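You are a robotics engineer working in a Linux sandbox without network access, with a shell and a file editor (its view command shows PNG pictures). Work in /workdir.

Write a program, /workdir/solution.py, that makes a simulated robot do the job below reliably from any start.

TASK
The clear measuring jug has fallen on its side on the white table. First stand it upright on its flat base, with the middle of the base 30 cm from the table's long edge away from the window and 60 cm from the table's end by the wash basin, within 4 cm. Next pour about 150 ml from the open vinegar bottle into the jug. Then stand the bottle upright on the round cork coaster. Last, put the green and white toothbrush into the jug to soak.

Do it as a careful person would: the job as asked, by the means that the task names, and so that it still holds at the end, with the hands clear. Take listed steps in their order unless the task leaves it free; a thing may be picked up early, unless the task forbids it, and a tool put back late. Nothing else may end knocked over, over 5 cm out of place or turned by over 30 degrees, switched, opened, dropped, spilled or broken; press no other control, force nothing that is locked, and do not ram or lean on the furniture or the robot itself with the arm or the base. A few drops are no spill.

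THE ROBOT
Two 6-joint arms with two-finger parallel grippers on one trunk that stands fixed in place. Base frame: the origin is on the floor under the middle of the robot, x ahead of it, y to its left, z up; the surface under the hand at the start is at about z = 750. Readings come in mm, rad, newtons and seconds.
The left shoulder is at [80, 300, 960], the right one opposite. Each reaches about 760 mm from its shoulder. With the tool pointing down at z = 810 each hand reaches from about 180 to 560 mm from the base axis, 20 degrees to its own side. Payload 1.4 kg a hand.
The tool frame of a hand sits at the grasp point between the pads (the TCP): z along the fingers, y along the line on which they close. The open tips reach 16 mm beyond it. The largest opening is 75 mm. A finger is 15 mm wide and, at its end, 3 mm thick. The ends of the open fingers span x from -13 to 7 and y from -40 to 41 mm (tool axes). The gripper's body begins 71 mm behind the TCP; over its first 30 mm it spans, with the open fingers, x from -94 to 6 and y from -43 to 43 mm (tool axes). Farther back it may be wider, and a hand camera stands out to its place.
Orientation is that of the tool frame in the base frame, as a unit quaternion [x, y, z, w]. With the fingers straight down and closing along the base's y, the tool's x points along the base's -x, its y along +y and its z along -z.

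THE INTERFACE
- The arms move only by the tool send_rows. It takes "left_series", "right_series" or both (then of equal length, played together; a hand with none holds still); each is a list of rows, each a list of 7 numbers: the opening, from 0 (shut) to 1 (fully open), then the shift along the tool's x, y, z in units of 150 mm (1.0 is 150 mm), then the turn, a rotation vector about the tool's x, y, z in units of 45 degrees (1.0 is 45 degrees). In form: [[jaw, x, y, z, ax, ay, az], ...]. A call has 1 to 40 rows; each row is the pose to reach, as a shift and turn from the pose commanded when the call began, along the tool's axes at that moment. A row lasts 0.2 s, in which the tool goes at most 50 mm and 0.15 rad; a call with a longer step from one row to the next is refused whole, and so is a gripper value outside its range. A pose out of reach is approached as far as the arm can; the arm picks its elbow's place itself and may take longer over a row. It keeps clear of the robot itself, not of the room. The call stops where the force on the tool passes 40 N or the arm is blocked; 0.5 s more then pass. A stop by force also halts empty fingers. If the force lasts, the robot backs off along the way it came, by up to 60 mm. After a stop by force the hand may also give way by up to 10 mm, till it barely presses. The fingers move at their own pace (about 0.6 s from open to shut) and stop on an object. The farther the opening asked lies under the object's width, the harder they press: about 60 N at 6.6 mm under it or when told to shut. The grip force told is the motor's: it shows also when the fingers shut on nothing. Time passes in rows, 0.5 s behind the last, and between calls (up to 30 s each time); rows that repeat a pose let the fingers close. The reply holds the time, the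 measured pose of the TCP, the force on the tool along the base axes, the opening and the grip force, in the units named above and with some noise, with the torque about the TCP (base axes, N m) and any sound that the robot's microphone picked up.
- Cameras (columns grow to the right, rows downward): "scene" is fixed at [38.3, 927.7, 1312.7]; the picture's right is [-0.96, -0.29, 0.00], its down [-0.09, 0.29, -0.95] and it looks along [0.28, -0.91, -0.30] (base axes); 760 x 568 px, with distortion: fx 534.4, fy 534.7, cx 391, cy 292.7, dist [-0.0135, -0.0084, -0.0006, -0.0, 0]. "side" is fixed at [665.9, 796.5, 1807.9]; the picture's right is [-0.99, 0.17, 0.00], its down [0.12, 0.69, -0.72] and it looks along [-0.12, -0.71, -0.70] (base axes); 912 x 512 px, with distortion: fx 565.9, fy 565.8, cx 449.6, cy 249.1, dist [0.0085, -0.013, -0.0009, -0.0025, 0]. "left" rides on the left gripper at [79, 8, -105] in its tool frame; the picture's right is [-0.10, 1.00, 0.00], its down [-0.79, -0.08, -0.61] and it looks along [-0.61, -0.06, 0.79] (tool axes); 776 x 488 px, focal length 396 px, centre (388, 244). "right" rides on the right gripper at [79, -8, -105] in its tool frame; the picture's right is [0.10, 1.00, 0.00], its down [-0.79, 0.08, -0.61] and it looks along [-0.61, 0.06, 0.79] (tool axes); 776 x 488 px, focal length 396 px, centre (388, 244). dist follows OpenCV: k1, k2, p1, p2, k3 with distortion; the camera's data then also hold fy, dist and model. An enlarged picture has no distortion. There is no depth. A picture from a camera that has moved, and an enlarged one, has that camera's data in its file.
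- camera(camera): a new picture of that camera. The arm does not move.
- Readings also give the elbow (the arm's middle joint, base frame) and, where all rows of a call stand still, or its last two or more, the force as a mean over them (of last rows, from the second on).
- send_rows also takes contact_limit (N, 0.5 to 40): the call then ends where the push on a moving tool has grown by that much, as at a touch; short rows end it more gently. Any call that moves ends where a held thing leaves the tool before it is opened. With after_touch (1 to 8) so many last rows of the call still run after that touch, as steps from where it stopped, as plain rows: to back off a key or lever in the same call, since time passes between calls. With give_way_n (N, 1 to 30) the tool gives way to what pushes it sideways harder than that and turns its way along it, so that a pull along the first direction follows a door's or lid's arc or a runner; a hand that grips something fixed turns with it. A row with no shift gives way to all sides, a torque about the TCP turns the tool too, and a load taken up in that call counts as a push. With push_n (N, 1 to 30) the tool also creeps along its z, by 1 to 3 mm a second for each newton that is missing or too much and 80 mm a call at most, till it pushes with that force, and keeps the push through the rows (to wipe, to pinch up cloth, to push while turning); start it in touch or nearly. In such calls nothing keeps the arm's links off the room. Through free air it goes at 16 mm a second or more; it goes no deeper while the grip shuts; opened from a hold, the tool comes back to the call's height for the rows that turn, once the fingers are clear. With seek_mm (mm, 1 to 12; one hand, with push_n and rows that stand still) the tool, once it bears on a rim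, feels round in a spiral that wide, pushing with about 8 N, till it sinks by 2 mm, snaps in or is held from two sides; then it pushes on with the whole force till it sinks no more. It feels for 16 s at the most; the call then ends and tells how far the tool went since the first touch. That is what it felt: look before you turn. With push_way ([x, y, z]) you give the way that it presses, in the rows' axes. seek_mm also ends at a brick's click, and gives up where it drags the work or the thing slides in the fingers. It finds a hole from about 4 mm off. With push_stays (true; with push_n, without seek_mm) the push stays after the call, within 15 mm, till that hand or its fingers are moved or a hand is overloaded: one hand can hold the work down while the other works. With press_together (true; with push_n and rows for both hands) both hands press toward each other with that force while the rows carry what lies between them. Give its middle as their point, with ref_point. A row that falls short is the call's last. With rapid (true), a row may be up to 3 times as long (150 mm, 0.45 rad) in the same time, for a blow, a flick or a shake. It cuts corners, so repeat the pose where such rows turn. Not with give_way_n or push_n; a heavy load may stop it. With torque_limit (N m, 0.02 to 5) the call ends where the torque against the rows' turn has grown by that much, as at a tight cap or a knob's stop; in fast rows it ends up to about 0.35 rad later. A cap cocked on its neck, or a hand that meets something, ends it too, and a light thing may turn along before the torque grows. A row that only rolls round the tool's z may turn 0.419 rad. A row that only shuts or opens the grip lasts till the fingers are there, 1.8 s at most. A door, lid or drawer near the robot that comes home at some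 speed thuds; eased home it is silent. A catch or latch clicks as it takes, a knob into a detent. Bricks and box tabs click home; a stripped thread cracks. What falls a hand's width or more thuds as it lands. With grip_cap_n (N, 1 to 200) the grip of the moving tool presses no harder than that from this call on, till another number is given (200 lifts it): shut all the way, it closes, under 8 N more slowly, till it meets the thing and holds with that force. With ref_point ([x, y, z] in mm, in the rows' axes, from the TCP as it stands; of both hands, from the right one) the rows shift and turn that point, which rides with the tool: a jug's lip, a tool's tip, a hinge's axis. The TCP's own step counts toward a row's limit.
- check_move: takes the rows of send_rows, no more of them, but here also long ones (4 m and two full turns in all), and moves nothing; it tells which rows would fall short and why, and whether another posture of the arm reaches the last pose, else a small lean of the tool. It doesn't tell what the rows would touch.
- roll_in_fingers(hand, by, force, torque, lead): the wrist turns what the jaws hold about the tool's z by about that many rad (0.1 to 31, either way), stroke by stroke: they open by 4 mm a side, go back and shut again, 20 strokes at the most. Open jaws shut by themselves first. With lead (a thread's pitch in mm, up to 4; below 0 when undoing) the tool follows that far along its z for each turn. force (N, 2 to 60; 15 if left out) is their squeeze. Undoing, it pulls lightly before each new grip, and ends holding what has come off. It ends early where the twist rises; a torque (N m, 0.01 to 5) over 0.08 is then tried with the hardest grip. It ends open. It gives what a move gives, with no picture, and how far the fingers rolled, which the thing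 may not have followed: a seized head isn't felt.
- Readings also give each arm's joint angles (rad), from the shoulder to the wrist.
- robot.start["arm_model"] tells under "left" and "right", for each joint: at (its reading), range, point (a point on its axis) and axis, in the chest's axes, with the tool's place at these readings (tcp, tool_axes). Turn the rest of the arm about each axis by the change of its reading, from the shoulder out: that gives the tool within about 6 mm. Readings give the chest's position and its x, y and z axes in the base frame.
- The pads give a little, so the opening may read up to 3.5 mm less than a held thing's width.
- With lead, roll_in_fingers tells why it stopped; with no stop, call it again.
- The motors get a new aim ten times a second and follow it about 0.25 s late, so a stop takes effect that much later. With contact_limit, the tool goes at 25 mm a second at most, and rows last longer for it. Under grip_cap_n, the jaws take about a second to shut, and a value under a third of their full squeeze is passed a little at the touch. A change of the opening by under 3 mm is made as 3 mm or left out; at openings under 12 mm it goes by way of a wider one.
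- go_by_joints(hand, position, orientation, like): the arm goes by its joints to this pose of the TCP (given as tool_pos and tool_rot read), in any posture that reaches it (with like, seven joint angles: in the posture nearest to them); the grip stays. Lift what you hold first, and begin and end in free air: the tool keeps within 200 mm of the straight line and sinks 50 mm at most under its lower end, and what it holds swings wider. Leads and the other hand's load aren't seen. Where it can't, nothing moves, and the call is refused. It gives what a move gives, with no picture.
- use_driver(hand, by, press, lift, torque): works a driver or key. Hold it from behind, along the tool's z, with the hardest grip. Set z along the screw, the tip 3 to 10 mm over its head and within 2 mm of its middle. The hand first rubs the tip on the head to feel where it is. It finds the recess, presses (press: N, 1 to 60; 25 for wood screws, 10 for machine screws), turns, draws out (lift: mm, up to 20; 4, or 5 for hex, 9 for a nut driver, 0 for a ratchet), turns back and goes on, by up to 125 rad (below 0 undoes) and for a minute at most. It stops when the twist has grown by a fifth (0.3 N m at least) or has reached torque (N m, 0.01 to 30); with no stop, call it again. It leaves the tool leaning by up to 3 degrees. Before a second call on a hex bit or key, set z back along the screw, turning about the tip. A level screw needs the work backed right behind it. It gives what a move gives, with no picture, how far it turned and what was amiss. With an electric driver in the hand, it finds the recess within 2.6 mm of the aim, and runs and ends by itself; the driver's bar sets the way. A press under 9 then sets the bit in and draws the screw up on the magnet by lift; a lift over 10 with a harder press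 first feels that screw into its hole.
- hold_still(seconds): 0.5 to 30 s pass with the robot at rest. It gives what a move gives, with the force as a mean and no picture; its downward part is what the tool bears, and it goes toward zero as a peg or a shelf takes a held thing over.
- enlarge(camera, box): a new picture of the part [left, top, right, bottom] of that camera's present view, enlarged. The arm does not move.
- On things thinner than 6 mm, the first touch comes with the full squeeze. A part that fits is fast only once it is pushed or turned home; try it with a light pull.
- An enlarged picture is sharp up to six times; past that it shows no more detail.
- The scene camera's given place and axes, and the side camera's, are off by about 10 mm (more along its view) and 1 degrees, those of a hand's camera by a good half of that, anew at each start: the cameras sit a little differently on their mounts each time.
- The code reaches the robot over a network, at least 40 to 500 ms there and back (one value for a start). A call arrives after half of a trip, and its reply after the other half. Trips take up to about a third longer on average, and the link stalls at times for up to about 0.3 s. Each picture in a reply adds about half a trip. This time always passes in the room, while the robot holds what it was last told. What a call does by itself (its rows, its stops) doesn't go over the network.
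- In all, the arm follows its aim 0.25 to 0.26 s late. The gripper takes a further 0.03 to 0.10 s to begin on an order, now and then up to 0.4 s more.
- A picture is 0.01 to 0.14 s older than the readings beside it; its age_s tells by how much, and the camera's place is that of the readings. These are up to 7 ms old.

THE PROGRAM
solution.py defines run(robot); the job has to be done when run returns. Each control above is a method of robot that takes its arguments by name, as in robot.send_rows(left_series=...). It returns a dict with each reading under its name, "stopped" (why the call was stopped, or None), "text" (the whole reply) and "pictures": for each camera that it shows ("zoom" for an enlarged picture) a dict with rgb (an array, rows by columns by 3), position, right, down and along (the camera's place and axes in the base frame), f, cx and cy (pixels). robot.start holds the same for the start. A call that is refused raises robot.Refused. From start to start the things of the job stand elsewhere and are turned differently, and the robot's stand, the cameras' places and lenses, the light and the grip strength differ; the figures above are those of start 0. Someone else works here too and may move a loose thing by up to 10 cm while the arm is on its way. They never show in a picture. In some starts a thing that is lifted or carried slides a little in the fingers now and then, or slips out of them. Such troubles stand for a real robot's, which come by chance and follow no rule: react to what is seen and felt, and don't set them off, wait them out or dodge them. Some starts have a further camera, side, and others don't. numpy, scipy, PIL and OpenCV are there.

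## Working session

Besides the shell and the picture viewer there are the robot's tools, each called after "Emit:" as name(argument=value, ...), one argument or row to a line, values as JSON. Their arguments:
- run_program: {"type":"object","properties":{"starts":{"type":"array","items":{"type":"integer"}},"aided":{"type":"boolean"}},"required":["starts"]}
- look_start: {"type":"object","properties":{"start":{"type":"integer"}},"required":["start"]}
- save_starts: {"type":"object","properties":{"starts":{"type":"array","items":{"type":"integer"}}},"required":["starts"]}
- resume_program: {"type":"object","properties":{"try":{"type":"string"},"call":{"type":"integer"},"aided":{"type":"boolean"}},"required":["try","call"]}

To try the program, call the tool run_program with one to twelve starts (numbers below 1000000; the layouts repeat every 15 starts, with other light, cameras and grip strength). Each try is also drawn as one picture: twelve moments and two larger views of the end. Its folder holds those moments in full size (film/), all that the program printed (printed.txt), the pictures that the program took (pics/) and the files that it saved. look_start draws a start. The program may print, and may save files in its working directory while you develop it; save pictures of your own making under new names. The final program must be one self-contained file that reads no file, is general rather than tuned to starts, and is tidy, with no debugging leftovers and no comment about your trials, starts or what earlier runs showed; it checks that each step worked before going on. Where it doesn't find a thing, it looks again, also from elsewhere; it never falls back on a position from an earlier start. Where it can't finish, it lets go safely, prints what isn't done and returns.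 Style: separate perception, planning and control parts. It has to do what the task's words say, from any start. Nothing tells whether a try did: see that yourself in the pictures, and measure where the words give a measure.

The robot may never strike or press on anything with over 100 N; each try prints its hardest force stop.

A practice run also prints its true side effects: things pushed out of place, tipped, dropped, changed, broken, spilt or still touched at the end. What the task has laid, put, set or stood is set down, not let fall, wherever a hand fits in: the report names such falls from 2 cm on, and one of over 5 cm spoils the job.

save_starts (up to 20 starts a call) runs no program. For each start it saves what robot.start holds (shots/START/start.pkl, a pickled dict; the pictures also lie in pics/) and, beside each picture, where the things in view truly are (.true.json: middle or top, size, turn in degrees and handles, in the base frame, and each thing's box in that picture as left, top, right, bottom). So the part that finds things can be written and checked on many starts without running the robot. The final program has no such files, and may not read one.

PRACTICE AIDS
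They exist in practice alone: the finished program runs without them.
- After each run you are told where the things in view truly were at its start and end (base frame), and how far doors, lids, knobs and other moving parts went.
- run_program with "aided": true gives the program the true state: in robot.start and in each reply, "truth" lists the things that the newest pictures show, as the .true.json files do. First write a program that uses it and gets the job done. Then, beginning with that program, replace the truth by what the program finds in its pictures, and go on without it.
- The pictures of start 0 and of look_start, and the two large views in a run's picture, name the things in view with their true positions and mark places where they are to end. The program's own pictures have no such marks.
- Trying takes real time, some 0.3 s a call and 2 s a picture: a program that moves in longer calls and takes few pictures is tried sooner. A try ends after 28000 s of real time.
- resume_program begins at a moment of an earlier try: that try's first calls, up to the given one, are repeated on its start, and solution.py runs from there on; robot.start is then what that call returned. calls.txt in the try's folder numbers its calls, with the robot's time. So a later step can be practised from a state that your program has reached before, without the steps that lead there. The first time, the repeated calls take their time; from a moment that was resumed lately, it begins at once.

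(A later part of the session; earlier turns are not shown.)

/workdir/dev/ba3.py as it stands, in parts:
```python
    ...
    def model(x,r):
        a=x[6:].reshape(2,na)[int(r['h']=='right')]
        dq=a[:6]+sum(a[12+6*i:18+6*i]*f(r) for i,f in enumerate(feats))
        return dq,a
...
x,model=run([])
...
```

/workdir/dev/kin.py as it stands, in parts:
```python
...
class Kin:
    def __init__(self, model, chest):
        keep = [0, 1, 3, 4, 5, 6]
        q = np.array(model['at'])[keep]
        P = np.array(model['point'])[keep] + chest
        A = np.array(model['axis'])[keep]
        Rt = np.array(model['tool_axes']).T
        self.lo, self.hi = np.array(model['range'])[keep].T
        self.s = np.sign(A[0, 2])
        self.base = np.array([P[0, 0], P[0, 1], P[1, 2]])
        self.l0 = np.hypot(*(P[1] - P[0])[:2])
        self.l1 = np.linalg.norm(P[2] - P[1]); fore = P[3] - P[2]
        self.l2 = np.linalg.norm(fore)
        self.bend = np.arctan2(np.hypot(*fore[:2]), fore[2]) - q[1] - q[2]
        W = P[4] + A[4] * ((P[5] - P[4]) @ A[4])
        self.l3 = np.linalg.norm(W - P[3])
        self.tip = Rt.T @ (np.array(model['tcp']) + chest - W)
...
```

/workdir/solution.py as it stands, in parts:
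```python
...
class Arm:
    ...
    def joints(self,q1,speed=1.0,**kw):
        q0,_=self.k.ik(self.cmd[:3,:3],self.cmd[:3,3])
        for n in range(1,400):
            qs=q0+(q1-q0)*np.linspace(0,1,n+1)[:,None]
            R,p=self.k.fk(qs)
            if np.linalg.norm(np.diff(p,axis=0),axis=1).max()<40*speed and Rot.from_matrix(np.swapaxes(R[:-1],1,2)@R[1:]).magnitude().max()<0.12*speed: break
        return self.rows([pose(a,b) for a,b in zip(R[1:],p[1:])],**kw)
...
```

View /workdir/view/a.png

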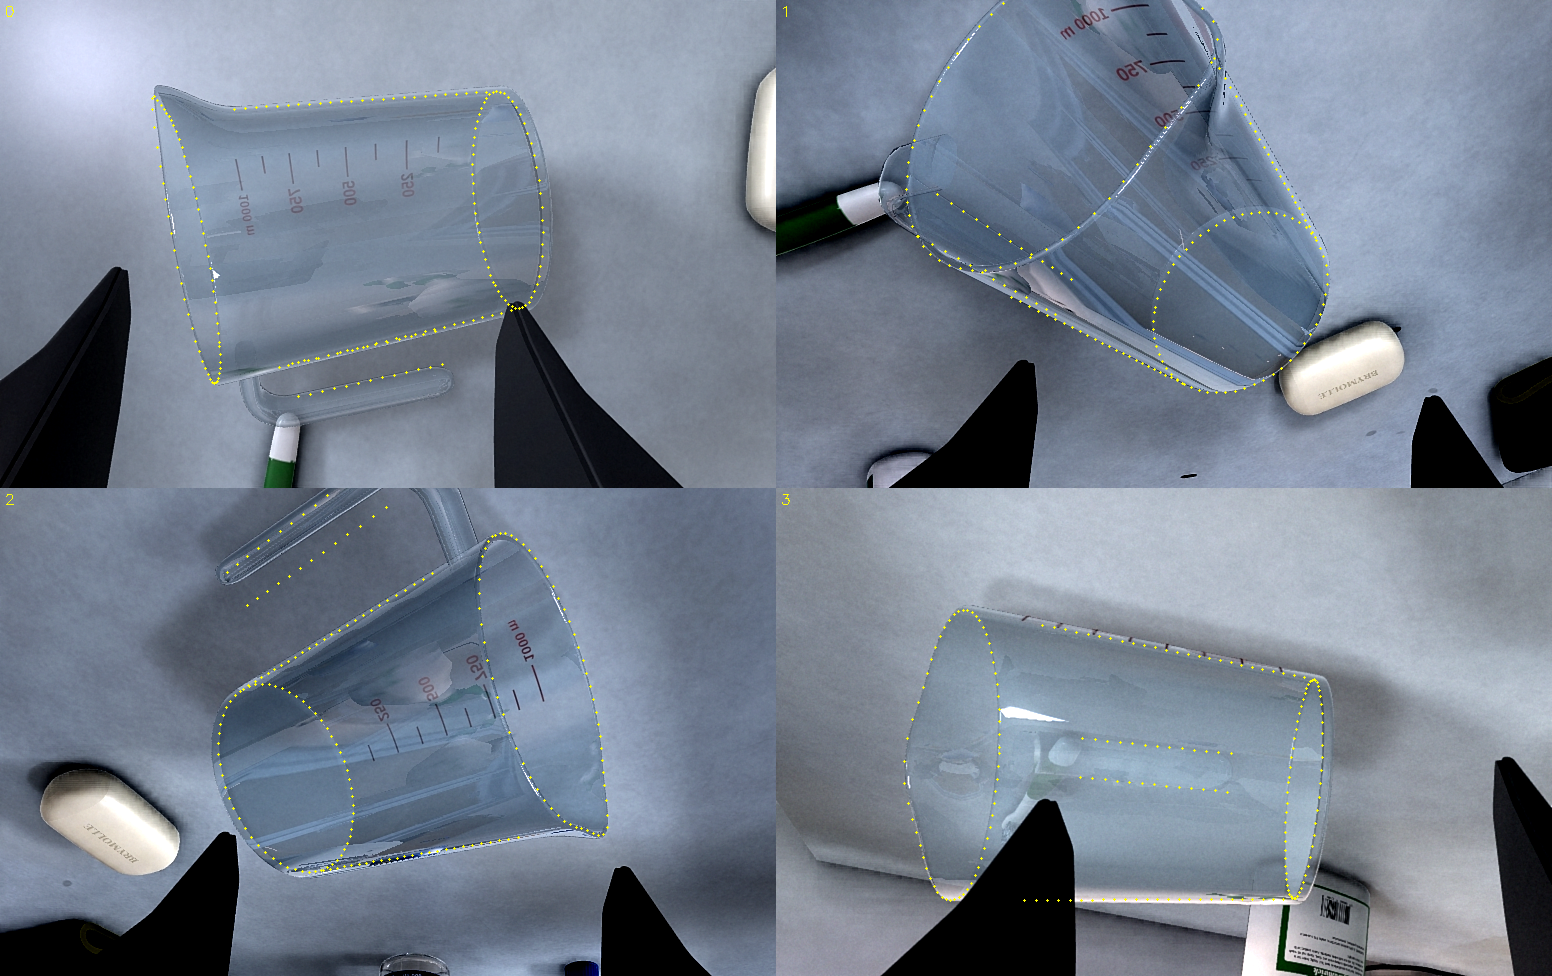

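```bash
cd /workdir; mkdir -p src; cat > src/a_geometry.py <<'E'
"""Stand the measuring jug up, pour vinegar into it, put the bottle on the coaster, soak the toothbrush.

Lengths are in mm, angles in rad, poses are 4 x 4 matrices in the base frame.
The parts are: geometry and shapes, perception, planning, control, and the job itself.
"""
import itertools

import cv2
import numpy as np
from scipy.optimize import least_squares
from scipy.spatial import cKDTree
from scipy.spatial.transform import Rotation

# ======================================================================================
# Geometry and shapes
# ======================================================================================

TABLE_Z = 750.0
UP = np.array([0.0, 0.0, 1.0])
SIDES = ("left", "right")
JOINTS = [0, 1, 3, 4, 5, 6]          # the third of the seven readings is a fixed joint
MAX_OPENING = 75.0


def unit(v):
    v = np.asarray(v, float)
    return v / (np.linalg.norm(v, axis=-1, keepdims=True) + 1e-12)


def turn(vector):
    """Rotation matrices of rotation vectors."""
    vector = np.asarray(vector, float)
    return Rotation.from_rotvec(vector.reshape(-1, 3)).as_matrix().reshape(vector.shape + (3,))


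def turn_of(matrix):
    """Rotation vectors of rotation matrices or poses."""
    return Rotation.from_matrix(matrix[..., :3, :3].reshape(-1, 3, 3)).as_rotvec().reshape(matrix.shape[:-2] + (3,))


def about(axis, angle):
    """Rotation matrices about the x (0), y (1) or z (2) axis."""
    angle = np.asarray(angle, float)
    i, j = (axis + 1) % 3, (axis + 2) % 3
    R = np.zeros(angle.shape + (3, 3))
    R[..., axis, axis] = 1
    R[..., i, i] = R[..., j, j] = np.cos(angle)
    R[..., j, i] = np.sin(angle)
    R[..., i, j] = -np.sin(angle)
    return R


def pose(R=np.eye(3), p=(0, 0, 0)):
    R, p = np.asarray(R, float), np.asarray(p, float)
    T = np.zeros(np.broadcast_shapes(R.shape[:-2], p.shape[:-1]) + (4, 4))
    T[..., :3, :3], T[..., :3, 3], T[..., 3, 3] = R, p, 1
    return T


def shift(p):
    return pose(p=p)


def inverse(T):
    R = np.swapaxes(T[..., :3, :3], -1, -2)
    return pose(R, -(R @ T[..., :3, 3:])[..., 0])


def apply(T, points):
    """Points (..., n, 3) moved by poses (..., 4, 4)."""
    return np.asarray(points, float) @ np.swapaxes(T[..., :3, :3], -1, -2) + T[..., None, :3, 3]


def tool_axes(z, y):
    """The tool's orientation with the fingers along z, closing along y."""
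    z, y = np.broadcast_arrays(unit(z), unit(y))
    return np.stack([np.cross(y, z), y, z], -1)


def heading(angle):
    angle = np.asarray(angle, float)
    return np.stack([np.cos(angle), np.sin(angle), np.zeros_like(angle)], -1)


def between(A, B, count):
    """Poses on the straight way from A to B, both included."""
    s = np.linspace(0, 1, count)[:, None]
    R = A[:3, :3] @ turn(s * turn_of(inverse(A) @ B))
    return pose(R, A[:3, 3] + s * (B[:3, 3] - A[:3, 3]))


def circle(radius, z, count=24):
    return heading(np.linspace(0, 2 * np.pi, count, endpoint=False)) * radius + [0, 0, z]


def lathe(heights, radii, step):
    """Points about one step apart on a surface of revolution."""
    levels = np.linspace(heights[0], heights[-1], int((heights[-1] - heights[0]) / step) + 2)
    rings = [(np.interp(z, heights, radii), z) for z in levels]
    return np.vstack([circle(r, z, max(4, int(2 * np.pi * r / step) + 1)) for r, z in rings])


class Jug:
    """Frame: origin in the middle of the base, z toward the mouth, x toward the handle."""
    HEIGHT, BASE_RADIUS, RIM_RADIUS, WALL, FLOOR, SPOUT = 145.0, 50.0, 60.0, 1.8, 3.0, 12.0
    TAPER = (RIM_RADIUS - BASE_RADIUS) / HEIGHT
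    HANDLE = np.array([[58, 0, 129], [78, 0, 130], [91, 0, 126], [96, 0, 112], [93, 0, 70], [90, 0, 28.0]])
    HANDLE_HALF = np.array([4.5, 9.0, 4.5])

    @classmethod
    def radius(cls, z):
        return cls.BASE_RADIUS + cls.TAPER * z

    @classmethod
    def points(cls, step=8.0):
        body = lathe([0, cls.HEIGHT], [cls.BASE_RADIUS, cls.RIM_RADIUS], step)
        bar = np.vstack([np.linspace(a, b, int(np.linalg.norm(b - a) / step) + 2)
                         for a, b in zip(cls.HANDLE[:-1], cls.HANDLE[1:])])
        side = [0, cls.HANDLE_HALF[1], 0]
        return np.vstack([body, bar + side, bar - side, [[-cls.RIM_RADIUS - cls.SPOUT, 0, cls.HEIGHT]]])


class Bottle:
    """Frame: origin in the middle of the base, z toward the mouth."""
    HEIGHTS, RADII = [0, 135, 150, 198, 233], [33, 33, 30, 14.5, 14.5]
    HEIGHT, RADIUS, RING_Z, RING_RADIUS, LABEL = 233.0, 33.0, 212.0, 16.0, (28.0, 128.0)

    @classmethod
    def points(cls, step=8.0):
        return lathe(cls.HEIGHTS, cls.RADII, step)


class Brush:
    """Frame: origin in the middle of its length on the line of its handle, x toward the head."""
    HALF, GREEN = 95.0, (-77.0, -13.0)

    @classmethod
    def points(cls, step=8.0):
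        return lathe([-cls.HALF, cls.HALF], [5, 5], step)[:, [2, 0, 1]]


class Kinematics:
    """One arm: a yaw, three pitch joints, a wrist yaw and a roll."""

    def __init__(self, model, chest):
        q = np.array(model["at"])[JOINTS]
        point, axis = np.array(model["point"])[JOINTS] + chest, np.array(model["axis"])[JOINTS]
        self.low, self.high = np.array(model["range"])[JOINTS].T
        self.sign = np.sign(axis[0, 2])
        self.base = np.array([point[0, 0], point[0, 1], point[1, 2]])
        forearm = point[3] - point[2]
        wrist = point[4] + axis[4] * ((point[5] - point[4]) @ axis[4])
        self.bend = np.arctan2(np.hypot(*forearm[:2]), forearm[2]) - q[1] - q[2]
        self.links = [np.linalg.norm(v) for v in (point[1] - self.base, point[2] - point[1], forearm, wrist - point[3])]
        self.tip = np.array(model["tool_axes"]) @ (np.array(model["tcp"]) + chest - wrist)

    def chain(self, q):
        """The shoulder, elbow, forearm's end and wrist (..., 4, 3), the wrist link's axes, and the tool's pose."""
        q = np.asarray(q, float)
        yaw, pitch = self.sign * q[..., 0], q[..., 1] + q[..., 2] + q[..., 3]
        slope = np.stack([np.full_like(yaw, np.pi / 2), q[..., 1], q[..., 1] + q[..., 2] + self.bend, pitch], -1)
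        steps = np.sin(slope)[..., None] * heading(yaw)[..., None, :] + np.cos(slope)[..., None] * UP
        points = self.base + np.cumsum(steps * np.array(self.links)[:, None], axis=-2)
        link = about(2, yaw) @ about(1, pitch)
        R = link @ about(0, self.sign * (q[..., 4] - np.pi / 2)) @ about(2, self.sign * q[..., 5])
        return points, link, pose(R, points[..., 3, :] + R @ self.tip)

    def forward(self, q):
        return self.chain(q)[2]

    def inverse(self, T):
        """Joint angles for tool poses, and how far they stay from any limit (below 0: out of reach)."""
        shoulder, upper, fore, last = self.links
        wrist = T[..., :3, 3] - T[..., :3, :3] @ self.tip - self.base
        yaw = np.arctan2(wrist[..., 1], wrist[..., 0])
        R = about(2, -yaw) @ T[..., :3, :3]
        pitch = np.mod(np.arctan2(R[..., 0, 2], R[..., 2, 2]) + np.pi / 2, 2 * np.pi) - np.pi / 2
        out = np.hypot(wrist[..., 0], wrist[..., 1]) - shoulder - last * np.sin(pitch)
        high = wrist[..., 2] - last * np.cos(pitch)
        elbow = np.arccos(np.clip((out ** 2 + high ** 2 - upper ** 2 - fore ** 2) / (2 * upper * fore), -1, 1))
        lift = np.arctan2(out, high) - np.arctan2(fore * np.sin(elbow), upper + fore * np.cos(elbow))
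        q = np.stack([self.sign * yaw, lift, elbow - self.bend, pitch - lift - elbow + self.bend,
                      np.pi / 2 - self.sign * np.arcsin(np.clip(R[..., 1, 2], -1, 1)),
                      self.sign * np.arctan2(R[..., 1, 0], R[..., 1, 1])], -1)
        return q, self.slack(q)

    def slack(self, q):
        return np.minimum(np.minimum(q - self.low, self.high - q).min(-1), q[..., 2] + self.bend - 0.3)


E
cat > src/c_planning.py <<'E'
# ======================================================================================
# Planning
# ======================================================================================

STAND = np.array([[-110, -470, 790], [150, 470, 857.0]])       # the plate that carries the arms
MAST = np.array([[-40, 0, 850], [-40, 0, 1700.0]])
JOINT_SLACK = 0.07


def hand_spheres(side, opening):
    """Spheres (x, y, z, radius) that cover a hand, in its tool frame; the fingers come first."""
    levels = [(11, 3, (2, -4)), (0, 4, (2, -9)), (-14, 5, (1, -10, -20)), (-28, 7, (0, -16, -32)),
              (-43, 9, (-2, -20, -37, -54)), (-58, 11, (-4, -24, -44, -64, -84))]
    fingers = [(x, s * (opening / 2 + r), z, r) for s in (-1, 1) for z, r, xs in levels for x in xs]
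    plate = [(x, y, -77, 15) for x in (-82, -63, -44, -25, -6) for y in (-31, -10, 10, 31)]
    motors = [(-44, 0, z, 34) for z in (-105, -135, -165, -180)] + [(-83, 0, -97, 16)]
    y = 8 if side == "left" else -8
    camera = [(x, y, -120, 10) for x in (0, 18, 36, 54)] + [(80, y, -119, 21)]
    return np.array(fingers + plate + motors + camera, float)


FINGER_SPHERES = 38


def arm_spheres(kinematics, hand, q):
    """Centres (..., n, 3) and radii of spheres over the hand, the wrist and the two long links."""
    points, link, T = kinematics.chain(q)
    shoulder, elbow, end, wrist = np.moveaxis(points, -2, 0)
    links = [(wrist - 70 * link[..., 0], 46), (wrist + 40 * link[..., 0], 30), (end, 46)]
    links += [(elbow + s * (end - elbow), 44) for s in (0.8, 0.6, 0.4, 0.2)] + [(elbow, 56)]
    links += [(shoulder + s * (elbow - shoulder), 40) for s in (0.8, 0.6, 0.4, 0.2)]
    centres = np.concatenate([apply(T, hand[:, :3]), np.stack([c for c, _ in links], -2)], -2)
    return centres, np.r_[hand[:, 3], [r for _, r in links]]


def segment_distance(points, a, b):
    a, b = a[..., None, :], b[..., None, :]
    s = np.clip(((points - a) * (b - a)).sum(-1) / ((b - a) ** 2).sum(-1), 0, 1)
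    return np.linalg.norm(points - a - s[..., None] * (b - a), axis=-1)


class Space:
    """The free space of one arm, with what it holds, among the things on the table and the other arm."""

    def __init__(self, arm, other, clouds, limits, opening=MAX_OPENING, load=None):
        self.kinematics, self.limits = arm.kinematics, limits
        self.hand = hand_spheres(arm.side, opening)
        self.own = len(self.hand)
        if load is not None:
            self.hand = np.vstack([self.hand, np.c_[load, np.zeros(len(load))]])
        self.tree = cKDTree(np.vstack(list(clouds) + [[[0, 0, -1000]]]))
        centres, radii = arm_spheres(other.kinematics, hand_spheres(other.side, MAX_OPENING), other.q)
        column = other.kinematics.base + [[10, 0, 0], [0, 0, -60]]
        directions = unit([v for v in itertools.product((-1, 0, 1), repeat=3) if any(v)])
        skin = np.vstack([centres, column])[:, None] + np.r_[radii, 55, 55][:, None, None] * directions
        self.other = cKDTree(skin.reshape(-1, 3))

    def clearance(self, q, low=0.0, enough=60.0):
        """The least gap to anything, up to enough; the table counts as lower by low for fingers and load."""
        q = np.asarray(q, float)
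        centres, radii = arm_spheres(self.kinematics, self.hand, q)
        held = len(self.hand)
        height = centres[..., 2] - TABLE_Z
        height[..., :FINGER_SPHERES] += low
        height[..., self.own:held] += low
        gap = np.minimum(height, (self.limits[:, 3] - centres @ self.limits[:, :3].T).min(-1))
        outside = np.maximum(STAND[0] - centres, centres - STAND[1])
        gap = np.minimum(gap, np.linalg.norm(np.maximum(outside, 0), axis=-1))
        gap = np.minimum(gap, segment_distance(centres, *MAST) - 45)
        for tree, extra in ((self.tree, 0), (self.other, 15)):
            gap = np.minimum(gap, tree.query(centres, distance_upper_bound=enough + 75)[0] - extra)
        gap = (gap - radii).min(-1)

        shoulder, elbow, end, _ = np.moveaxis(self.kinematics.chain(q)[0], -2, 0)
        base = self.kinematics.base
        near, size = centres[..., :held + 3, :], radii[:held + 3]
        own = np.minimum(segment_distance(near, base + [10, 0, 0], base - [0, 0, 100]) - 48,
                         segment_distance(near, shoulder, elbow) - 30) - size
        front = np.r_[:FINGER_SPHERES, self.own - 5:held]
        fore = segment_distance(centres[..., front, :], elbow, end) - 30 - radii[front]
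        return np.minimum(np.minimum(gap, enough), np.minimum(own.min(-1), fore.min(-1)) + 10)

    def solve(self, T):
        """Joint angles for tool poses, and whether they are within easy reach."""
        q, slack = self.kinematics.inverse(T)
        return q, slack > JOINT_SLACK

    def levelled(self, q, up):
        """Postures near q in which the tool's direction up is plumb."""
        T = self.kinematics.forward(q)
        now = T[..., :3, :3] @ up
        T[..., :3, :3] = turn(unit(np.cross(now, UP)) * np.arccos(np.clip(now[..., 2:], -1, 1))) @ T[..., :3, :3]
        return self.kinematics.inverse(T)

    def leg(self, a, b, up=None):
        """Postures from a to b, or None where they leave the arm's reach."""
        q = np.linspace(a, b, int(np.abs(b - a).max() / 0.04) + 3)
        if up is None:
            return q
        q, slack = self.levelled(q, up)
        least = min(JOINT_SLACK / 2, slack[0], slack[-1])
        return q if slack.min() >= least and np.abs(np.diff(q, axis=0)).max() < 0.2 else None

    def is_free(self, q, ends, margin):
        """Whether postures keep the margin; near the ends (posture, gap) that gap is enough."""
        if q is None:
            return False
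        need = np.min([np.minimum(margin, gap - 2 + 20 * np.abs(q - end).max(-1)) for end, gap in ends], axis=0)
        return all((self.clearance(q[part], enough=margin + 1) >= need[part]).all()
                   for part in (slice(3, None, 6), slice(None)) if len(q[part]))

    def route(self, start, goal, up=None, margin=25.0, tries=500):
        """A free path of postures, by a tree grown from both ends and then cut short; None if there is none."""
        ends = [(q, max(float(self.clearance(q)), -5.0)) for q in (start, goal)]

        def free(a, b):
            return self.is_free(self.leg(a, b, up), ends, margin)

        corners = [start, goal] if free(start, goal) else self.search(start, goal, up, margin, tries, free)
        if corners is None:
            return None
        path, i = [], 0
        while i < len(corners) - 1:
            j = next(j for j in range(len(corners) - 1, i, -1) if j == i + 1 or free(corners[i], corners[j]))
            path.append(self.leg(corners[i], corners[j], up))
            i = j
        return np.vstack(path)

    def search(self, start, goal, up, margin, tries, free):
        rng = np.random.default_rng(0)
        count = 12 * tries
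        spread = np.linspace(0.15, 0.9, count)[:, None]
        via = start + rng.uniform(0, 1, (count, 1)) * (goal - start) + spread * rng.normal(size=(count, 6))
        slack = self.kinematics.slack(via)
        if up is not None:
            via, slack = self.levelled(via, up)
        via = via[slack > JOINT_SLACK][:3 * tries]
        via = via[self.clearance(via) > margin + 5][:tries]
        length = np.linalg.norm(via - start, axis=1) + np.linalg.norm(via - goal, axis=1)
        trees = [[[start]], [[goal]]]
        for q in via[np.argsort(length)]:
            ways = []
            for tree in trees:
                nearest = sorted(tree, key=lambda way: np.linalg.norm(way[-1] - q))[:2]
                options = [tree[0]] + [way for way in nearest if way is not tree[0]]
                way = next((way for way in options if free(way[-1], q)), None)
                if way is not None:
                    tree.append(way + [q])
                    ways.append(tree[-1])
            if len(ways) == 2:
                return ways[0] + ways[1][-2::-1]
        return None


E
cat > dev/off.py <<'E'
import sys,json,glob,pickle,types,time
src=''.join(open(f).read() for f in sorted(glob.glob('/workdir/src/[a-e]_*.py')))
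exec(compile(src,'sol','exec'),globals())
np.set_printoptions(precision=2,suppress=True,linewidth=200)
def layout(s):
    T={}
    for f in glob.glob(f'/workdir/shots/{s}/pics/*.true.json'):
        for t in json.load(open(f))['things']: T[t['name']]=t
    return T
def true_jug(t):
    c=np.array(t['centre'],float); h=np.array(t['handles'][0],float)-c
    tilt=np.radians(t['tilt']); yaw=np.radians(t['yaw'])
    if t['tilt']<20: return pose(about(2,yaw),c-14.5*heading(yaw)-72.5*UP)
    a=heading(yaw-np.pi/2)*np.sin(tilt)+UP*np.cos(tilt); x=unit(h-a*(h@a))
    return pose(np.c_[x,np.cross(a,x),a],c-14.5*x-72.5*a)
def true_spray(t):
    b=lathe([0,130,200,235],[1,1,.35,.35],8) if 0 else None
    body=lathe([0,130,200,235],[45,45,16,16],6)*[1,.65,1]
    head=np.array(list(itertools.product(np.arange(-60,45,8),(-12,12),np.arange(200,272,8))))
    return apply(pose(about(2,np.radians(t['yaw'])),[t['centre'][0],t['centre'][1],750]),np.vstack([body+[8,0,0],head+[4,0,0]]))
E
cat > dev/t2.py <<'E'
exec(open('/workdir/dev/off.py').read())
d=pickle.load(open('shots/2/start.pkl','rb'))
arms={h:types.SimpleNamespace(side=h,kinematics=Kinematics(d['arm_model'][h],np.array(d['chest position'])),q=np.array([-0.3,-0.6,1.5,1.3,1.57,0])) for h in SIDES}
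def grasps():
    G=[]
    for beta in np.radians(np.arange(-10,70,10)):
        for sy in(1,-1):
            for sc in(1,-1):
                for h in(100,75):
                    z=np.array([0,sy*np.cos(beta),-np.sin(beta)])
                    G.append((('handle',round(np.degrees(beta)),sy,sc,h),pose(tool_axes(z,[sc,0,0]),[95,-sy*6,h])))
    for ang in np.radians(np.arange(0,360,15)):
        if abs(ang-np.pi)<np.radians(29) or np.cos(ang)>np.cos(np.radians(29)): continue
        for beta in np.radians([0,15,30,45,55]):
            for sc in(1,-1):
                R=tool_axes(-UP,sc*heading(ang))@about(1,-beta)
                G.append((('rim',round(np.degrees(ang)),round(np.degrees(beta)),sc),pose(R,heading(ang)*58+[0,0,133])))
    return G
G=grasps(); GT=np.array([g for _,g in G])
for s in range(15):
    T=layout(s); J=true_jug(T['measuring jug']); tt=np.array(T['white table']['top']); goal=tt+[-220,140,0]
    clouds=[true_spray(T['spray bottle']),Bottle.points()+np.r_[T['vinegar bottle']['centre'][:2],750]]
    lim=np.array([[1,0,0,tt[0]+30.],[0,-1,0,-(tt[1]-500)]])
    for h in SIDES:
        sp=Space(arms[h],arms['left' if h=='right' else 'right'],clouds,lim,opening=36)
        Tp=J@GT; q,ok=sp.solve(Tp); q2,ok2=sp.solve(Tp@shift([0,0,-50])); ok&=ok2
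        c=np.minimum(sp.clearance(q,low=16),sp.clearance(q2,low=16)); ok&=c>10
        out=[]
        for i in np.nonzero(ok)[0]:
            Tg=pose(about(2,np.radians(np.arange(0,360,10))),goal)@GT[i]
            qa,oa=sp.solve(Tg); qb,ob=sp.solve(shift([0,0,40])@Tg); o=oa&ob&(sp.clearance(qa)>10)
            if o.any(): out.append((round(min(c[i],40)),round(float(sp.kinematics.slack(q[i])),2),int(o.sum()),G[i][0]))
        for kind in('handle','rim'):
            o=[x for x in out if x[3][0]==kind]
            if o: print(s,h,kind,len(o),sorted(o,key=lambda x:-min(x[0]/30,x[1]/.3,x[2]/5))[:2])
E
time python3 dev/t2.py
```

```text
0 left rim 14 [(40, 0.37, 14, ('rim', 75, 55, 1)), (40, 0.35, 14, ('rim', 60, 45, 1))]
1 left rim 21 [(40, 0.41, 8, ('rim', 90, 45, 1)), (40, 0.53, 7, ('rim', 105, 45, 1))]
1 right handle 8 [(16, 0.71, 3, ('handle', 50, -1, -1, 75)), (14, 0.45, 3, ('handle', 60, -1, -1, 100))]
2 left rim 14 [(40, 0.37, 8, ('rim', 75, 55, 1)), (40, 0.35, 11, ('rim', 60, 45, 1))]
2 right handle 2 [(16, 0.43, 3, ('handle', 50, -1, -1, 100)), (14, 0.54, 3, ('handle', 50, -1, -1, 75))]
3 left rim 4 [(24, 0.36, 12, ('rim', 45, 55, 1)), (22, 0.39, 12, ('rim', 60, 55, 1))]
3 right handle 3 [(14, 0.33, 3, ('handle', 50, -1, -1, 75)), (13, 0.38, 3, ('handle', 40, -1, -1, 100))]
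4 left rim 14 [(40, 0.34, 13, ('rim', 75, 55, 1)), (40, 0.31, 14, ('rim', 60, 45, 1))]
4 right handle 2 [(16, 0.46, 2, ('handle', 50, -1, -1, 100)), (14, 0.56, 2, ('handle', 50, -1, -1, 75))]
5 left rim 18 [(40, 0.43, 11, ('rim', 90, 45, 1)), (40, 0.41, 12, ('rim', 90, 55, 1))]
5 right handle 1 [(12, 0.78, 1, ('handle', 10, -1, -1, 100))]
6 left rim 10 [(32, 0.37, 16, ('rim', 75, 55, 1)), (37, 0.29, 16, ('rim', 60, 55, 1))]
6 right handle 3 [(20, 0.28, 3, ('handle', 50, -1, -1, 75)), (14, 0.34, 3, ('handle', 40, -1, -1, 100))]
7 left rim 8 [(40, 0.44, 9, ('rim', 90, 55, 1)), (40, 0.51, 8, ('rim', 105, 55, 1))]
8 left rim 7 [(40, 0.3, 13, ('rim', 75, 55, 1)), (27, 0.38, 13, ('rim', 90, 55, 1))]
8 right handle 8 [(40, 0.42, 4, ('handle', 40, -1, -1, 100)), (40, 0.52, 4, ('handle', 40, -1, -1, 75))]
9 left rim 29 [(40, 0.38, 10, ('rim', 90, 45, 1)), (40, 0.36, 10, ('rim', 90, 55, 1))]
9 right handle 1 [(12, 0.67, 1, ('handle', 50, -1, -1, 100))]
10 left rim 14 [(40, 0.34, 11, ('rim', 75, 55, 1)), (40, 0.31, 12, ('rim', 60, 45, 1))]
11 left rim 29 [(40, 0.38, 13, ('rim', 90, 45, 1)), (40, 0.36, 13, ('rim', 90, 55, 1))]
11 right handle 8 [(12, 0.91, 1, ('handle', 10, -1, -1, 100)), (14, 1.11, 1, ('handle', 20, -1, -1, 100))]
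12 left rim 12 [(40, 0.4, 11, ('rim', 75, 55, 1)), (39, 0.38, 11, ('rim', 60, 45, 1))]
12 right handle 5 [(16, 0.46, 3, ('handle', 50, -1, -1, 100)), (15, 0.62, 3, ('handle', 40, -1, -1, 100))]
13 left rim 15 [(40, 0.45, 13, ('rim', 105, 55, 1)), (40, 0.35, 11, ('rim', 90, 45, 1))]
13 right handle 4 [(14, 0.66, 3, ('handle', 50, -1, -1, 75)), (14, 0.71, 2, ('handle', 40, -1, -1, 100))]
14 left rim 14 [(40, 0.37, 9, ('rim', 75, 55, 1)), (40, 0.35, 10, ('rim', 60, 45, 1))]
14 right handle 4 [(16, 0.43, 3, ('handle', 50, -1, -1, 100)), (15, 0.59, 3, ('handle', 40, -1, -1, 100))]
real	0m12.239s
user	0m11.313s
sys	0m0.458s
```

```bash
cd /workdir; cat > src/b1_views.py <<'E'
E
rm src/b1_views.py; cat > src/b_perception.py <<'E'
# ======================================================================================
# Perception: pictures, and where the cameras and hands truly are
# ======================================================================================

FINGERTIP = np.array([2.0, 39.0, 11.0])          # outermost point of an open finger, as its camera sees it


def blur(image, sigma):
    return cv2.GaussianBlur(image, (0, 0), sigma)


def lookup(image, uv):
    """Values of an image at pixels (..., 2); zero outside it."""
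    count = uv.size // 2
    flat = np.zeros((-(-count // 4096) * 4096, 2), np.float32)
    flat[:count] = uv.reshape(-1, 2)
    values = cv2.remap(image, flat.reshape(-1, 4096, 2), None, cv2.INTER_LINEAR)
    return values.reshape(len(flat), -1)[:count].reshape(uv.shape[:-1] + image.shape[2:])


class View:
    """A picture of a hand's camera, with the arm's state when it was taken."""

    def __init__(self, picture, side, q, opening, load, whole=None):
        self.rgb = picture["rgb"]
        self.f, self.centre = picture["f"], np.array([picture["cx"], picture["cy"]]) - 0.5
        self.side, self.q, self.opening, self.load = side, q, opening, load
        self.whole = whole                    # the view that this one is an enlarged part of
        self.own_pose = self.expected = None
        self.mask = np.ones(self.rgb.shape[:2], np.uint8)
        self.cache = {}

    @property
    def pose(self):
        return (self.whole or self).own_pose

    @property
    def position(self):
        return self.pose[:3, 3]

    def local(self, points):
        return self.centre + self.f * points[..., :2] / np.maximum(points[..., 2:], 1.0)

    def project(self, points):
        return self.local((np.asarray(points, float) - self.position) @ self.pose[:3, :3])

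    def rays(self, uv):
        """Directions through pixels, in the camera's axes."""
        xy = (np.asarray(uv, float) - self.centre) / self.f
        return np.concatenate([xy, np.ones(xy.shape[:-1] + (1,))], -1)

    def sees(self, points):
        return lookup(self.mask, self.project(points)) > 0

    def hide(self, points, margin):
        """Take the outline of points, given in the camera's axes, out of the usable picture."""
        points = points[points[:, 2] > 15]
        if len(points) >= 3:
            hull = cv2.convexHull(np.clip(self.local(points), -2e4, 2e4).astype(np.int32))
            cv2.fillConvexPoly(self.mask, hull, 0)
            cv2.polylines(self.mask, [hull], True, 0, max(1, int(2 * margin * self.f)))

    def derived(self, name, make):
        if name not in self.cache:
            self.cache[name] = make()
        return self.cache[name]

    @property
    def grey(self):
        return self.derived("grey", lambda: np.log(self.rgb.astype(np.float32).mean(2) + 4))


def hand_outlines(opening):
    """Convex pieces of a hand that its camera can see, in the tool frame."""
    gap = opening / 2
    pieces = [np.array(list(itertools.product((-96, 8), (-gap - 24, gap + 24), (-90, -64))), float)]
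    for s in (-1, 1):
        tip = [(x, s * (gap + y), 14) for x in (-9, 7) for y in (0, 4)]
        pieces.append(np.array(tip + [(x, s * (gap + y), -66) for x in (-96, 8) for y in (0, 24)], float))
    return pieces


def find_fingertips(views):
    """Pixels of the two open fingertips, from pictures with differing backgrounds; None if they are unclear."""
    image = blur(np.max([v.grey - np.median(v.grey[:200]) for v in views], axis=0), 1.0)
    rows, columns = image.shape
    level = cv2.threshold(np.clip(image * 80 + 200, 0, 255).astype(np.uint8), 0, 1, cv2.THRESH_OTSU)[0]
    labels = cv2.connectedComponents((image * 80 + 200 < level).astype(np.uint8))[1]
    tips = []
    for left, right in ((int(0.2 * columns), columns // 2), (columns // 2, int(0.8 * columns))):
        part = labels[:, left:right]
        counts = np.bincount(part[int(0.55 * rows):int(0.8 * rows)].ravel(), minlength=2)
        v, u = np.nonzero(part == 1 + np.argmax(counts[1:]))
        if len(v) < 2000 or not 0.25 * rows < v.min() < 0.6 * rows:
            return None
        tips.append([left + u[v <= v.min() + 3].mean(), v.min()])
    return np.array(tips)


class TableTexture:
    """The faint mottle of the table top in one view, laid out on a grid over the table."""
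    STEP, PATCH = 2.0, 44
    ORIGIN = np.array([40.0, -800.0])
    GRID = np.stack(np.meshgrid(np.arange(40, 1040, STEP), np.arange(-800, 900, STEP), [TABLE_Z], indexing="ij"), -1)[:, :, 0]

    def __init__(self, view):
        self.pose = view.pose.copy()
        smooth = blur(view.grey, 2.0)
        steep = np.hypot(cv2.Sobel(smooth, cv2.CV_32F, 1, 0), cv2.Sobel(smooth, cv2.CV_32F, 0, 1)) / 8
        plain = cv2.erode(((steep < 0.009) & (view.mask > 0)).astype(np.uint8), np.ones((5, 5)))
        uv = view.project(self.GRID)
        near = np.linalg.norm(self.GRID - view.position, axis=-1) < min(750, 4 * (view.position[2] - TABLE_Z))
        self.valid = valid = ((lookup(plain.astype(np.float32), uv) > 0.99) & near).astype(np.float32)
        image = lookup(blur(view.grey, max(0.7, 0.6 * view.f / (view.position[2] - TABLE_Z))), uv)
        for _ in range(2):
            image = (image - blur(image * valid, 4) / (blur(valid, 4) + 1e-6)) * valid
        self.image = np.clip(blur(image, 0.9) / (blur(valid, 0.9) + 1e-6) * valid, -0.008, 0.008)

    def match(self, other, reach, most=36):
        """Pairs of table points (n, 2, 3) that show the same spot here and in the other view."""
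        size, wide = self.PATCH, int(reach / self.STEP)
        shared = cv2.blur(self.valid * other.valid, (size, size), anchor=(0, 0))
        corners = np.argwhere(shared[wide:-wide - size:20, wide:-wide - size:20] > 0.55) * 20 + wide
        pairs = []
        for i, j in corners[np.unique(np.linspace(0, len(corners) - 1, min(most, len(corners))).astype(int))]:
            here = np.s_[i:i + size, j:j + size]
            score = cv2.matchTemplate(other.image[i - wide:i + size + wide, j - wide:j + size + wide],
                                      self.image[here], cv2.TM_CCORR)
            a, b = np.unravel_index(score.argmax(), score.shape)
            there = np.s_[i + a - wide:i + a - wide + size, j + b - wide:j + b - wide + size]
            energy = np.sqrt((self.image[here] ** 2).sum() * (other.image[there] ** 2).sum())
            if min(a, b) < 1 or max(a, b) >= 2 * wide or score[a, b] < 0.22 * energy:
                continue
            fine = [0.5 * (s[0] - s[2]) / (s[0] - 2 * s[1] + s[2] - 1e-12) for s in (score[a - 1:a + 2, b], score[a, b - 1:b + 2])]
            weight = (self.valid[here] * other.valid[there])[..., None] + 1e-6
            point = (self.GRID[here] * weight).sum((0, 1)) / weight.sum()
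            pairs.append([point, point + self.STEP * np.array([a - wide + fine[0], b - wide + fine[1], 0])])
        if len(pairs) < 5:
            return None
        pairs = np.array(pairs)
        model, good = cv2.estimateAffine2D(pairs[:, 0, :2].copy(), pairs[:, 1, :2].copy(), ransacReprojThreshold=2.0)
        if model is None or good.sum() < max(5, 0.35 * len(pairs)) or np.abs(model[:, :2] - np.eye(2)).max() > 0.15:
            return None
        return pairs[good.ravel() > 0]


def gravity_torques(kinematics, q, load):
    """Rough torques (N m) of the arm's own weight and a load (kg, at the TCP) about its joints."""
    def energy(q):
        points, link, T = kinematics.chain(q)
        hand = T[..., 2, 3] + T[..., 2, :3] @ [-39, 0, -106]
        return points[..., 2] @ [0.5, 1.35, 0.75, 0.4] + 0.7 * hand + load * T[..., 2, 3]
    return np.stack([energy(q - 1e-3 * e) - energy(q + 1e-3 * e) for e in np.eye(6)], -1) * 9.81e-3 / 2e-3


class Calibration:
    """Fits the joints' offsets, sag and play and the cameras' mounts to what the pictures have in common."""
    # per arm: joint offsets (6), sag per N m (6), play (6), mount turn (3) and shift (3), base shift (3)
    MEAN = np.r_[0, 0, 0, 0.03, 0, 0, np.zeros(21)]
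    SPREAD = np.r_[0.015, 0.015, 0.015, 0.04, 0.02, 0.02, 1e-6, 0.001, 0.002, 0.01, 0.01, 0.01,
                   1e-6, 0.003, 1e-6, 0.01, 0.01, 0.005, [0.008] * 3, [4.0] * 3, [2.0] * 3]
    VIEW_SPREAD = np.r_[[0.006] * 3, [1.6] * 3]

    def __init__(self, kinematics, mounts):
        self.kinematics, self.mounts = kinematics, mounts
        self.parameters = {side: self.MEAN.copy() for side in SIDES}
        self.views, self.errors, self.matches, self.fingertips = [], [], {}, {}

    def joint_error(self, side, q, load=0.0, p=None):
        p = self.parameters[side] if p is None else p
        torque = gravity_torques(self.kinematics[side], q, load)
        return p[:6] + p[6:12] * torque + p[12:18] * np.tanh(torque / [1, 0.8, 0.8, 0.08, 0.06, 0.015])

    def tool(self, side, q, load=0.0, p=None):
        """The tool's true pose at these joint readings."""
        p = self.parameters[side] if p is None else p
        return shift(p[24:27]) @ self.kinematics[side].forward(q + self.joint_error(side, q, load, p))

    def readings(self, side, T, load=0.0):
        """The joint readings at which the tool truly has these poses."""
        q = self.kinematics[side].inverse(shift(-self.parameters[side][24:27]) @ T)[0]
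        return q - self.joint_error(side, q - self.parameters[side][:6], load)

    def mount(self, side, p=None):
        p = self.parameters[side] if p is None else p
        return self.mounts[side] @ pose(turn(p[18:21]), p[21:24])

    def place(self, view, error=np.zeros(6)):
        view.expected = self.tool(view.side, view.q, view.load) @ self.mount(view.side)
        view.own_pose = pose(turn(error[:3]) @ view.expected[:3, :3], view.expected[:3, 3] + error[3:])

    def add(self, view):
        self.place(view)
        self.views.append(view)
        self.errors.append(np.zeros(6))

    def texture(self, i):
        view = self.views[i]
        old = view.cache.get("texture")
        if old is None or np.abs((old.pose - view.pose) * [400, 400, 400, 1]).max() > 1.5:
            view.cache["texture"] = TableTexture(view)
        return view.cache["texture"]

    def connect(self, i, reach, partners=4):
        """Match one view with those that it overlaps most, of both arms. Returns how many matched."""
        mine = self.texture(i)
        overlap = np.array([(mine.valid[::4, ::4] * v.cache["texture"].valid[::4, ::4]).sum()
                            if j != i and "texture" in v.cache else 0 for j, v in enumerate(self.views)])
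        order = [j for j in np.argsort(-overlap) if overlap[j] > 250]
        across = [j for j in order if self.views[j].side != self.views[i].side][:1]
        found = 0
        for j in dict.fromkeys(across + order[:2 * partners]):
            theirs = self.texture(j)
            pairs = mine.match(theirs, reach)
            if pairs is not None:
                self.matches.pop((j, i), None)
                self.matches[i, j] = (apply(inverse(mine.pose), pairs[:, 0]), apply(inverse(theirs.pose), pairs[:, 1]))
                found += 1
            if found >= partners:
                break
        return found

    def register(self, reaches=(60, 30, 8)):
        """Match all views with each other, ever more narrowly, and fit."""
        for reach in reaches:
            self.matches = {}
            for i in range(len(self.views)):
                self.texture(i)
            for i in range(len(self.views)):
                self.connect(i, reach)
            self.solve()

    def solve(self, rounds=6):
        """Gauss-Newton on the arms' parameters and each view's own error, in units of their spreads."""
        size, count = len(self.MEAN), len(self.views)
        for step in range(rounds):
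            x = np.concatenate([(self.parameters[s] - self.MEAN) / self.SPREAD for s in SIDES] +
                               [e / self.VIEW_SPREAD for e in self.errors])
            H, g = np.eye(len(x)), x.copy()
            moves = self.pose_derivatives()
            for (i, j), rays in self.matches.items():
                (a, da), (b, db) = (self.table_points(self.views[k], r) for k, r in zip((i, j), rays))
                noise = 0.8 * np.sqrt(max(1, len(a) / 8))
                weight = 1 / (noise ** 2 * (1 + ((a - b) ** 2).sum(1) / (1.5 + 60 / 4 ** step) ** 2))
                J = np.concatenate([da, -db], -1)
                chain = np.vstack([moves[i], moves[j]])
                used = np.nonzero(chain.any(0))[0]
                chain = chain[:, used]
                H[np.ix_(used, used)] += chain.T @ np.einsum("n,nki,nkj->ij", weight, J, J) @ chain
                g[used] += chain.T @ np.einsum("n,nki,nk->i", weight, J, a - b)
            for side, (view, tips) in self.fingertips.items():
                def miss(p):
                    local = apply(inverse(self.mount(side, p)), FINGERTIP * [[1, -1, 1], [1, 1, 1]])
                    return (view.local(local) - tips).ravel() / 1.5
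                p, part = self.parameters[side], np.arange(size) + size * SIDES.index(side)
                J = np.stack([(miss(p + 0.01 * d) - miss(p)) / 0.01 for d in np.diag(self.SPREAD)], -1)
                H[np.ix_(part, part)] += J.T @ J
                g[part] += J.T @ miss(p)
            x = x - np.linalg.solve(H, g)
            for k, side in enumerate(SIDES):
                self.parameters[side] = self.MEAN + self.SPREAD * x[k * size:(k + 1) * size]
            self.errors = list(x[2 * size:].reshape(count, 6) * self.VIEW_SPREAD)
            for view, error in zip(self.views, self.errors):
                self.place(view, error)

    def pose_derivatives(self):
        """How each view's camera turns and shifts with each unknown: (views, 6, unknowns)."""
        size, count = len(self.MEAN), len(self.views)
        moves = np.zeros((count, 6, 2 * size + 6 * count))
        for i in range(count):
            moves[i, :, 2 * size + 6 * i:2 * size + 6 * i + 6] = np.diag(self.VIEW_SPREAD)
        for k, side in enumerate(SIDES):
            which = [i for i, v in enumerate(self.views) if v.side == side]
            if not which:
                continue
            q, load = (np.array([getattr(self.views[i], name) for i in which]) for name in ("q", "load"))
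            steps = self.parameters[side] + np.vstack([np.zeros(size), 0.01 * np.diag(self.SPREAD)])
            now, *changed = [self.tool(side, q, load, p) @ self.mount(side, p) for p in steps]
            for n, T in enumerate(changed):
                moves[which, :, k * size + n] = np.c_[turn_of(T @ inverse(now)), T[:, :3, 3] - now[:, :3, 3]] / 0.01
        return moves

    @staticmethod
    def table_points(view, rays):
        """Where rays meet the table (n, 2), and how that changes as the camera turns and shifts (n, 2, 6)."""
        d = rays @ view.pose[:3, :3].T
        d = d * (TABLE_Z - view.position[2]) / d[:, 2:]
        onto = np.eye(3)[:2] - d[:, :2, None] / d[:, 2:, None] * UP
        return view.position[:2] + d[:, :2], np.concatenate([np.cross(d[:, None], onto), onto], -1)


E
cat > src/d_control.py <<'E'
# ======================================================================================
# Control
# ======================================================================================

class Trouble(Exception):
    """A step did not go as planned."""


class Arm:
    """Moves one arm along true tool poses. The calibration turns them into what the motors must read."""

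    def __init__(self, robot, side, calibration):
        self.robot, self.side, self.calibration = robot, side, calibration
        self.kinematics = calibration.kinematics[side]
        self.grip, self.load = 1.0, 0.0
        self.trim = np.zeros(6)               # what the command must lead the soft joints by
        self.read(robot.start)
        self.command = self.kinematics.forward(self.reading)

    def read(self, reply):
        self.reply = reply
        measured = pose(Rotation.from_quat(reply[self.side + "_tool_rot"]).as_matrix(), reply[self.side + "_tool_pos"])
        self.measured = measured
        self.reading = np.array(reply[self.side + "_joint angles"])[JOINTS]
        self.opening = reply[self.side + "_width"]

    @property
    def pose(self):
        return self.calibration.tool(self.side, self.reading, self.load)

    @property
    def q(self):
        return self.kinematics.inverse(self.pose)[0]

    def send(self, commands, **options):
        """Send commanded poses as rows. Returns why the arm stopped, or None."""
        for first in range(0, len(commands), 40):
            part = commands[first:first + 40]
            steps = inverse(self.command) @ part
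            rows = np.c_[np.full(len(part), self.grip), steps[:, :3, 3] / 150, turn_of(steps) / (np.pi / 4)]
            self.read(self.robot.send_rows(**{self.side + "_series": rows.tolist()}, **options))
            self.command = part[-1]
            stopped = self.reply["stopped"] or next((str(v) for k, v in self.reply.items() if "out of reach" in k), None)
            if stopped:
                self.command, self.trim = self.measured, np.zeros(6)
                return stopped
        return None

    def follow(self, poses, speed=1.0, trim=None, **options):
        """Go through true tool poses, starting and ending gently; the trim changes to the given one on the way."""
        trim = self.trim if trim is None else trim
        goal = self.calibration.readings(self.side, np.asarray(poses), self.load)
        start = self.kinematics.inverse(self.command)[0]
        fade = np.linspace(1, 0, len(goal))[:, None]
        q = goal + trim + fade * (start - goal[0] - trim)
        q = np.clip(q, self.kinematics.low + 0.005, self.kinematics.high - 0.005)
        T = self.kinematics.forward(q)
        effort = np.maximum(np.linalg.norm(np.diff(T[:, :3, 3], axis=0), axis=1) / 28,
                            np.linalg.norm(turn_of(inverse(T[:-1]) @ T[1:]), axis=1) / 0.085)
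        done = np.r_[0, np.cumsum(np.maximum(effort, np.abs(np.diff(q, axis=0)).max(1) / 0.1) + 1e-6)]
        s = np.linspace(0, 1, int(done[-1] / speed) + 3)[1:]
        at = done[-1] * s * s * (3 - 2 * s)
        self.trim = trim
        return self.send(self.kinematics.forward(np.stack([np.interp(at, done, c) for c in q.T], -1)), **options)

    def travel(self, path, speed=1.0):
        stopped = self.follow(self.kinematics.forward(path), speed, trim=self.trim if self.load else np.zeros(6))
        if stopped:
            raise Trouble(f"the {self.side} arm was stopped on its way: {stopped}")

    def slide(self, goal, speed=0.5, **options):
        """A straight move to a true tool pose."""
        now = self.calibration.tool(self.side, self.kinematics.inverse(self.command)[0] - self.trim, self.load)
        return self.follow(between(now, goal, 12), speed, **options)

    def settle(self, goal, within=1.2, rounds=4):
        """Lead the command until the joints have brought the tool to this true pose."""
        for _ in range(rounds):
            miss = inverse(goal) @ self.pose
            if max(np.linalg.norm(miss[:3, 3]), 100 * np.linalg.norm(turn_of(miss))) < within:
                return
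            wanted = self.calibration.readings(self.side, goal, self.load)
            self.trim = np.clip(self.trim + 0.9 * (wanted - self.reading), -0.15, 0.15)
            q = np.clip(wanted + self.trim, self.kinematics.low + 0.005, self.kinematics.high - 0.005)
            self.send(between(self.command, self.kinematics.forward(q), 4)[[1, 2, 3, 3]])

    def set_grip(self, opening, rows=4, **options):
        self.grip = float(np.clip(opening / MAX_OPENING, 0, 1))
        self.send(np.repeat(self.command[None], rows, 0), **options)

    def wait(self, seconds):
        self.read(self.robot.hold_still(seconds=seconds))


def make_calibration(start):
    chest = np.array(start["chest position"])
    kinematics = {side: Kinematics(start["arm_model"][side], chest) for side in SIDES}
    mounts = {}
    for side in SIDES:
        picture = start["pictures"][side]
        axes = Rotation.from_matrix(np.stack([picture[k] for k in ("right", "down", "along")], -1)).as_matrix()
        tool = pose(Rotation.from_quat(start[side + "_tool_rot"]).as_matrix(), start[side + "_tool_pos"])
        mounts[side] = inverse(tool) @ pose(axes, picture["position"])
    return Calibration(kinematics, mounts)


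E
cat >> src/c_planning.py <<'E'
def viewing_postures(space, mount, target, eye, roam=25.0, roll=None, count=4000, margin=35.0):
    """Postures, best first, whose camera stands near the eye and has the target above the fingers."""
    rng = np.random.default_rng(1)
    offset = rng.normal(size=(count, 3)) * np.linspace(0, 3 * roam, count)[:, None]
    aim = np.c_[rng.normal(0, 0.12, count), rng.normal(-0.25, 0.07, count), np.ones(count)]
    along = unit(target - eye - offset)
    spin = rng.normal(size=(count, 3))
    seen = tool_axes(along, np.cross(along, spin))
    own = tool_axes(aim, np.cross(aim, [1, 0, 0]))
    q, ok = space.solve(pose(seen @ np.swapaxes(own, 1, 2), eye + offset) @ inverse(mount))
    cost = np.linalg.norm(offset, axis=1) / roam + 4 * np.linalg.norm(aim[:, :2] - [0, -0.25], axis=1)
    cost += 3 * np.maximum(0, np.abs(q[:, 4] - np.pi / 2) - 1.0)
    if roll is not None:
        cost += 1.5 * np.abs(space.kinematics.sign * q[:, 5] - roll)
    q = q[ok][np.argsort(cost[ok])][:300]
    return q[space.clearance(q) > margin] if len(q) else q


E
cat > dev/ex4.py <<'E'
import pickle
def run(robot):
    cal=make_calibration(robot.start)
    arms={s:Arm(robot,s,cal) for s in SIDES}
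    T={t['name']:t for t in robot.start['truth']}
    log=[]
    for a in arms.values():
        a.set_grip(0,3)
        a.slide(shift([-40,0,12])@a.pose,0.6)
        a.slide(shift([0,0,105])@a.pose,0.8)
        a.grip=1.0
        a.travel(np.linspace(a.q,[0,-0.3,1.3,1.3,1.57,0],20))
    slab=np.array(list(itertools.product(np.arange(200,900,25),np.arange(-700,700,25),[1020])),float)
    lim=np.array([[1,0,0,680.],[0,-1,0,500]])
    SURVEY={'left':[((330,150,1200),(450,200),0),((420,380,1150),(420,360),1.6),((300,560,1150),(300,560),-1.6),((470,540,1150),(480,560),-1.6),((450,230,1170),(440,230),-1.6),((330,100,1150),(330,80),1.6),((480,20,1150),(470,-20),1.6),((250,330,1150),(480,400),0)],
            'right':[((280,-200,1180),(470,-180),0),((420,-100,1150),(420,-110),-1.6),((300,-50,1150),(300,-50),-1.6),((450,-240,1170),(440,-230),1.6),((320,-330,1150),(330,-340),1.6),((480,30,1150),(470,50),-1.6),((350,-420,1150),(420,-200),-1.0)]}
    for s,a in arms.items():
        b=arms['left' if s=='right' else 'right']
        for eye,t,roll in SURVEY[s]:
            sp=Space(a,b,[slab],lim)
            Q=viewing_postures(sp,cal.mount(s),np.r_[t,750.],np.array(eye,float),roll=roll,margin=20)
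            if not len(Q): print('none',s,eye); continue
            path=sp.route(a.q,Q[0],margin=15)
            if path is None: print('no path',s,eye); continue
            a.travel(path); a.wait(0.5)
            p=robot.camera(camera=s)['pictures'][s]
            print(s,eye,np.round(p['position']),np.round(a.reading,2))
            log.append(dict(side=s,q=a.reading,opening=a.opening,pic=p,load=0.0))
        sp=Space(a,b,[slab],lim); a.travel(sp.route(a.q,np.array([0,-0.3,1.3,1.3,1.57,0]),margin=15))
    pickle.dump(dict(log=log,start=robot.start),open('log.pkl','wb'))
E
cat src/[a-d]_*.py dev/ex4.py > solution.py; python3 -c "import solution"
```

```text
(no output)
```

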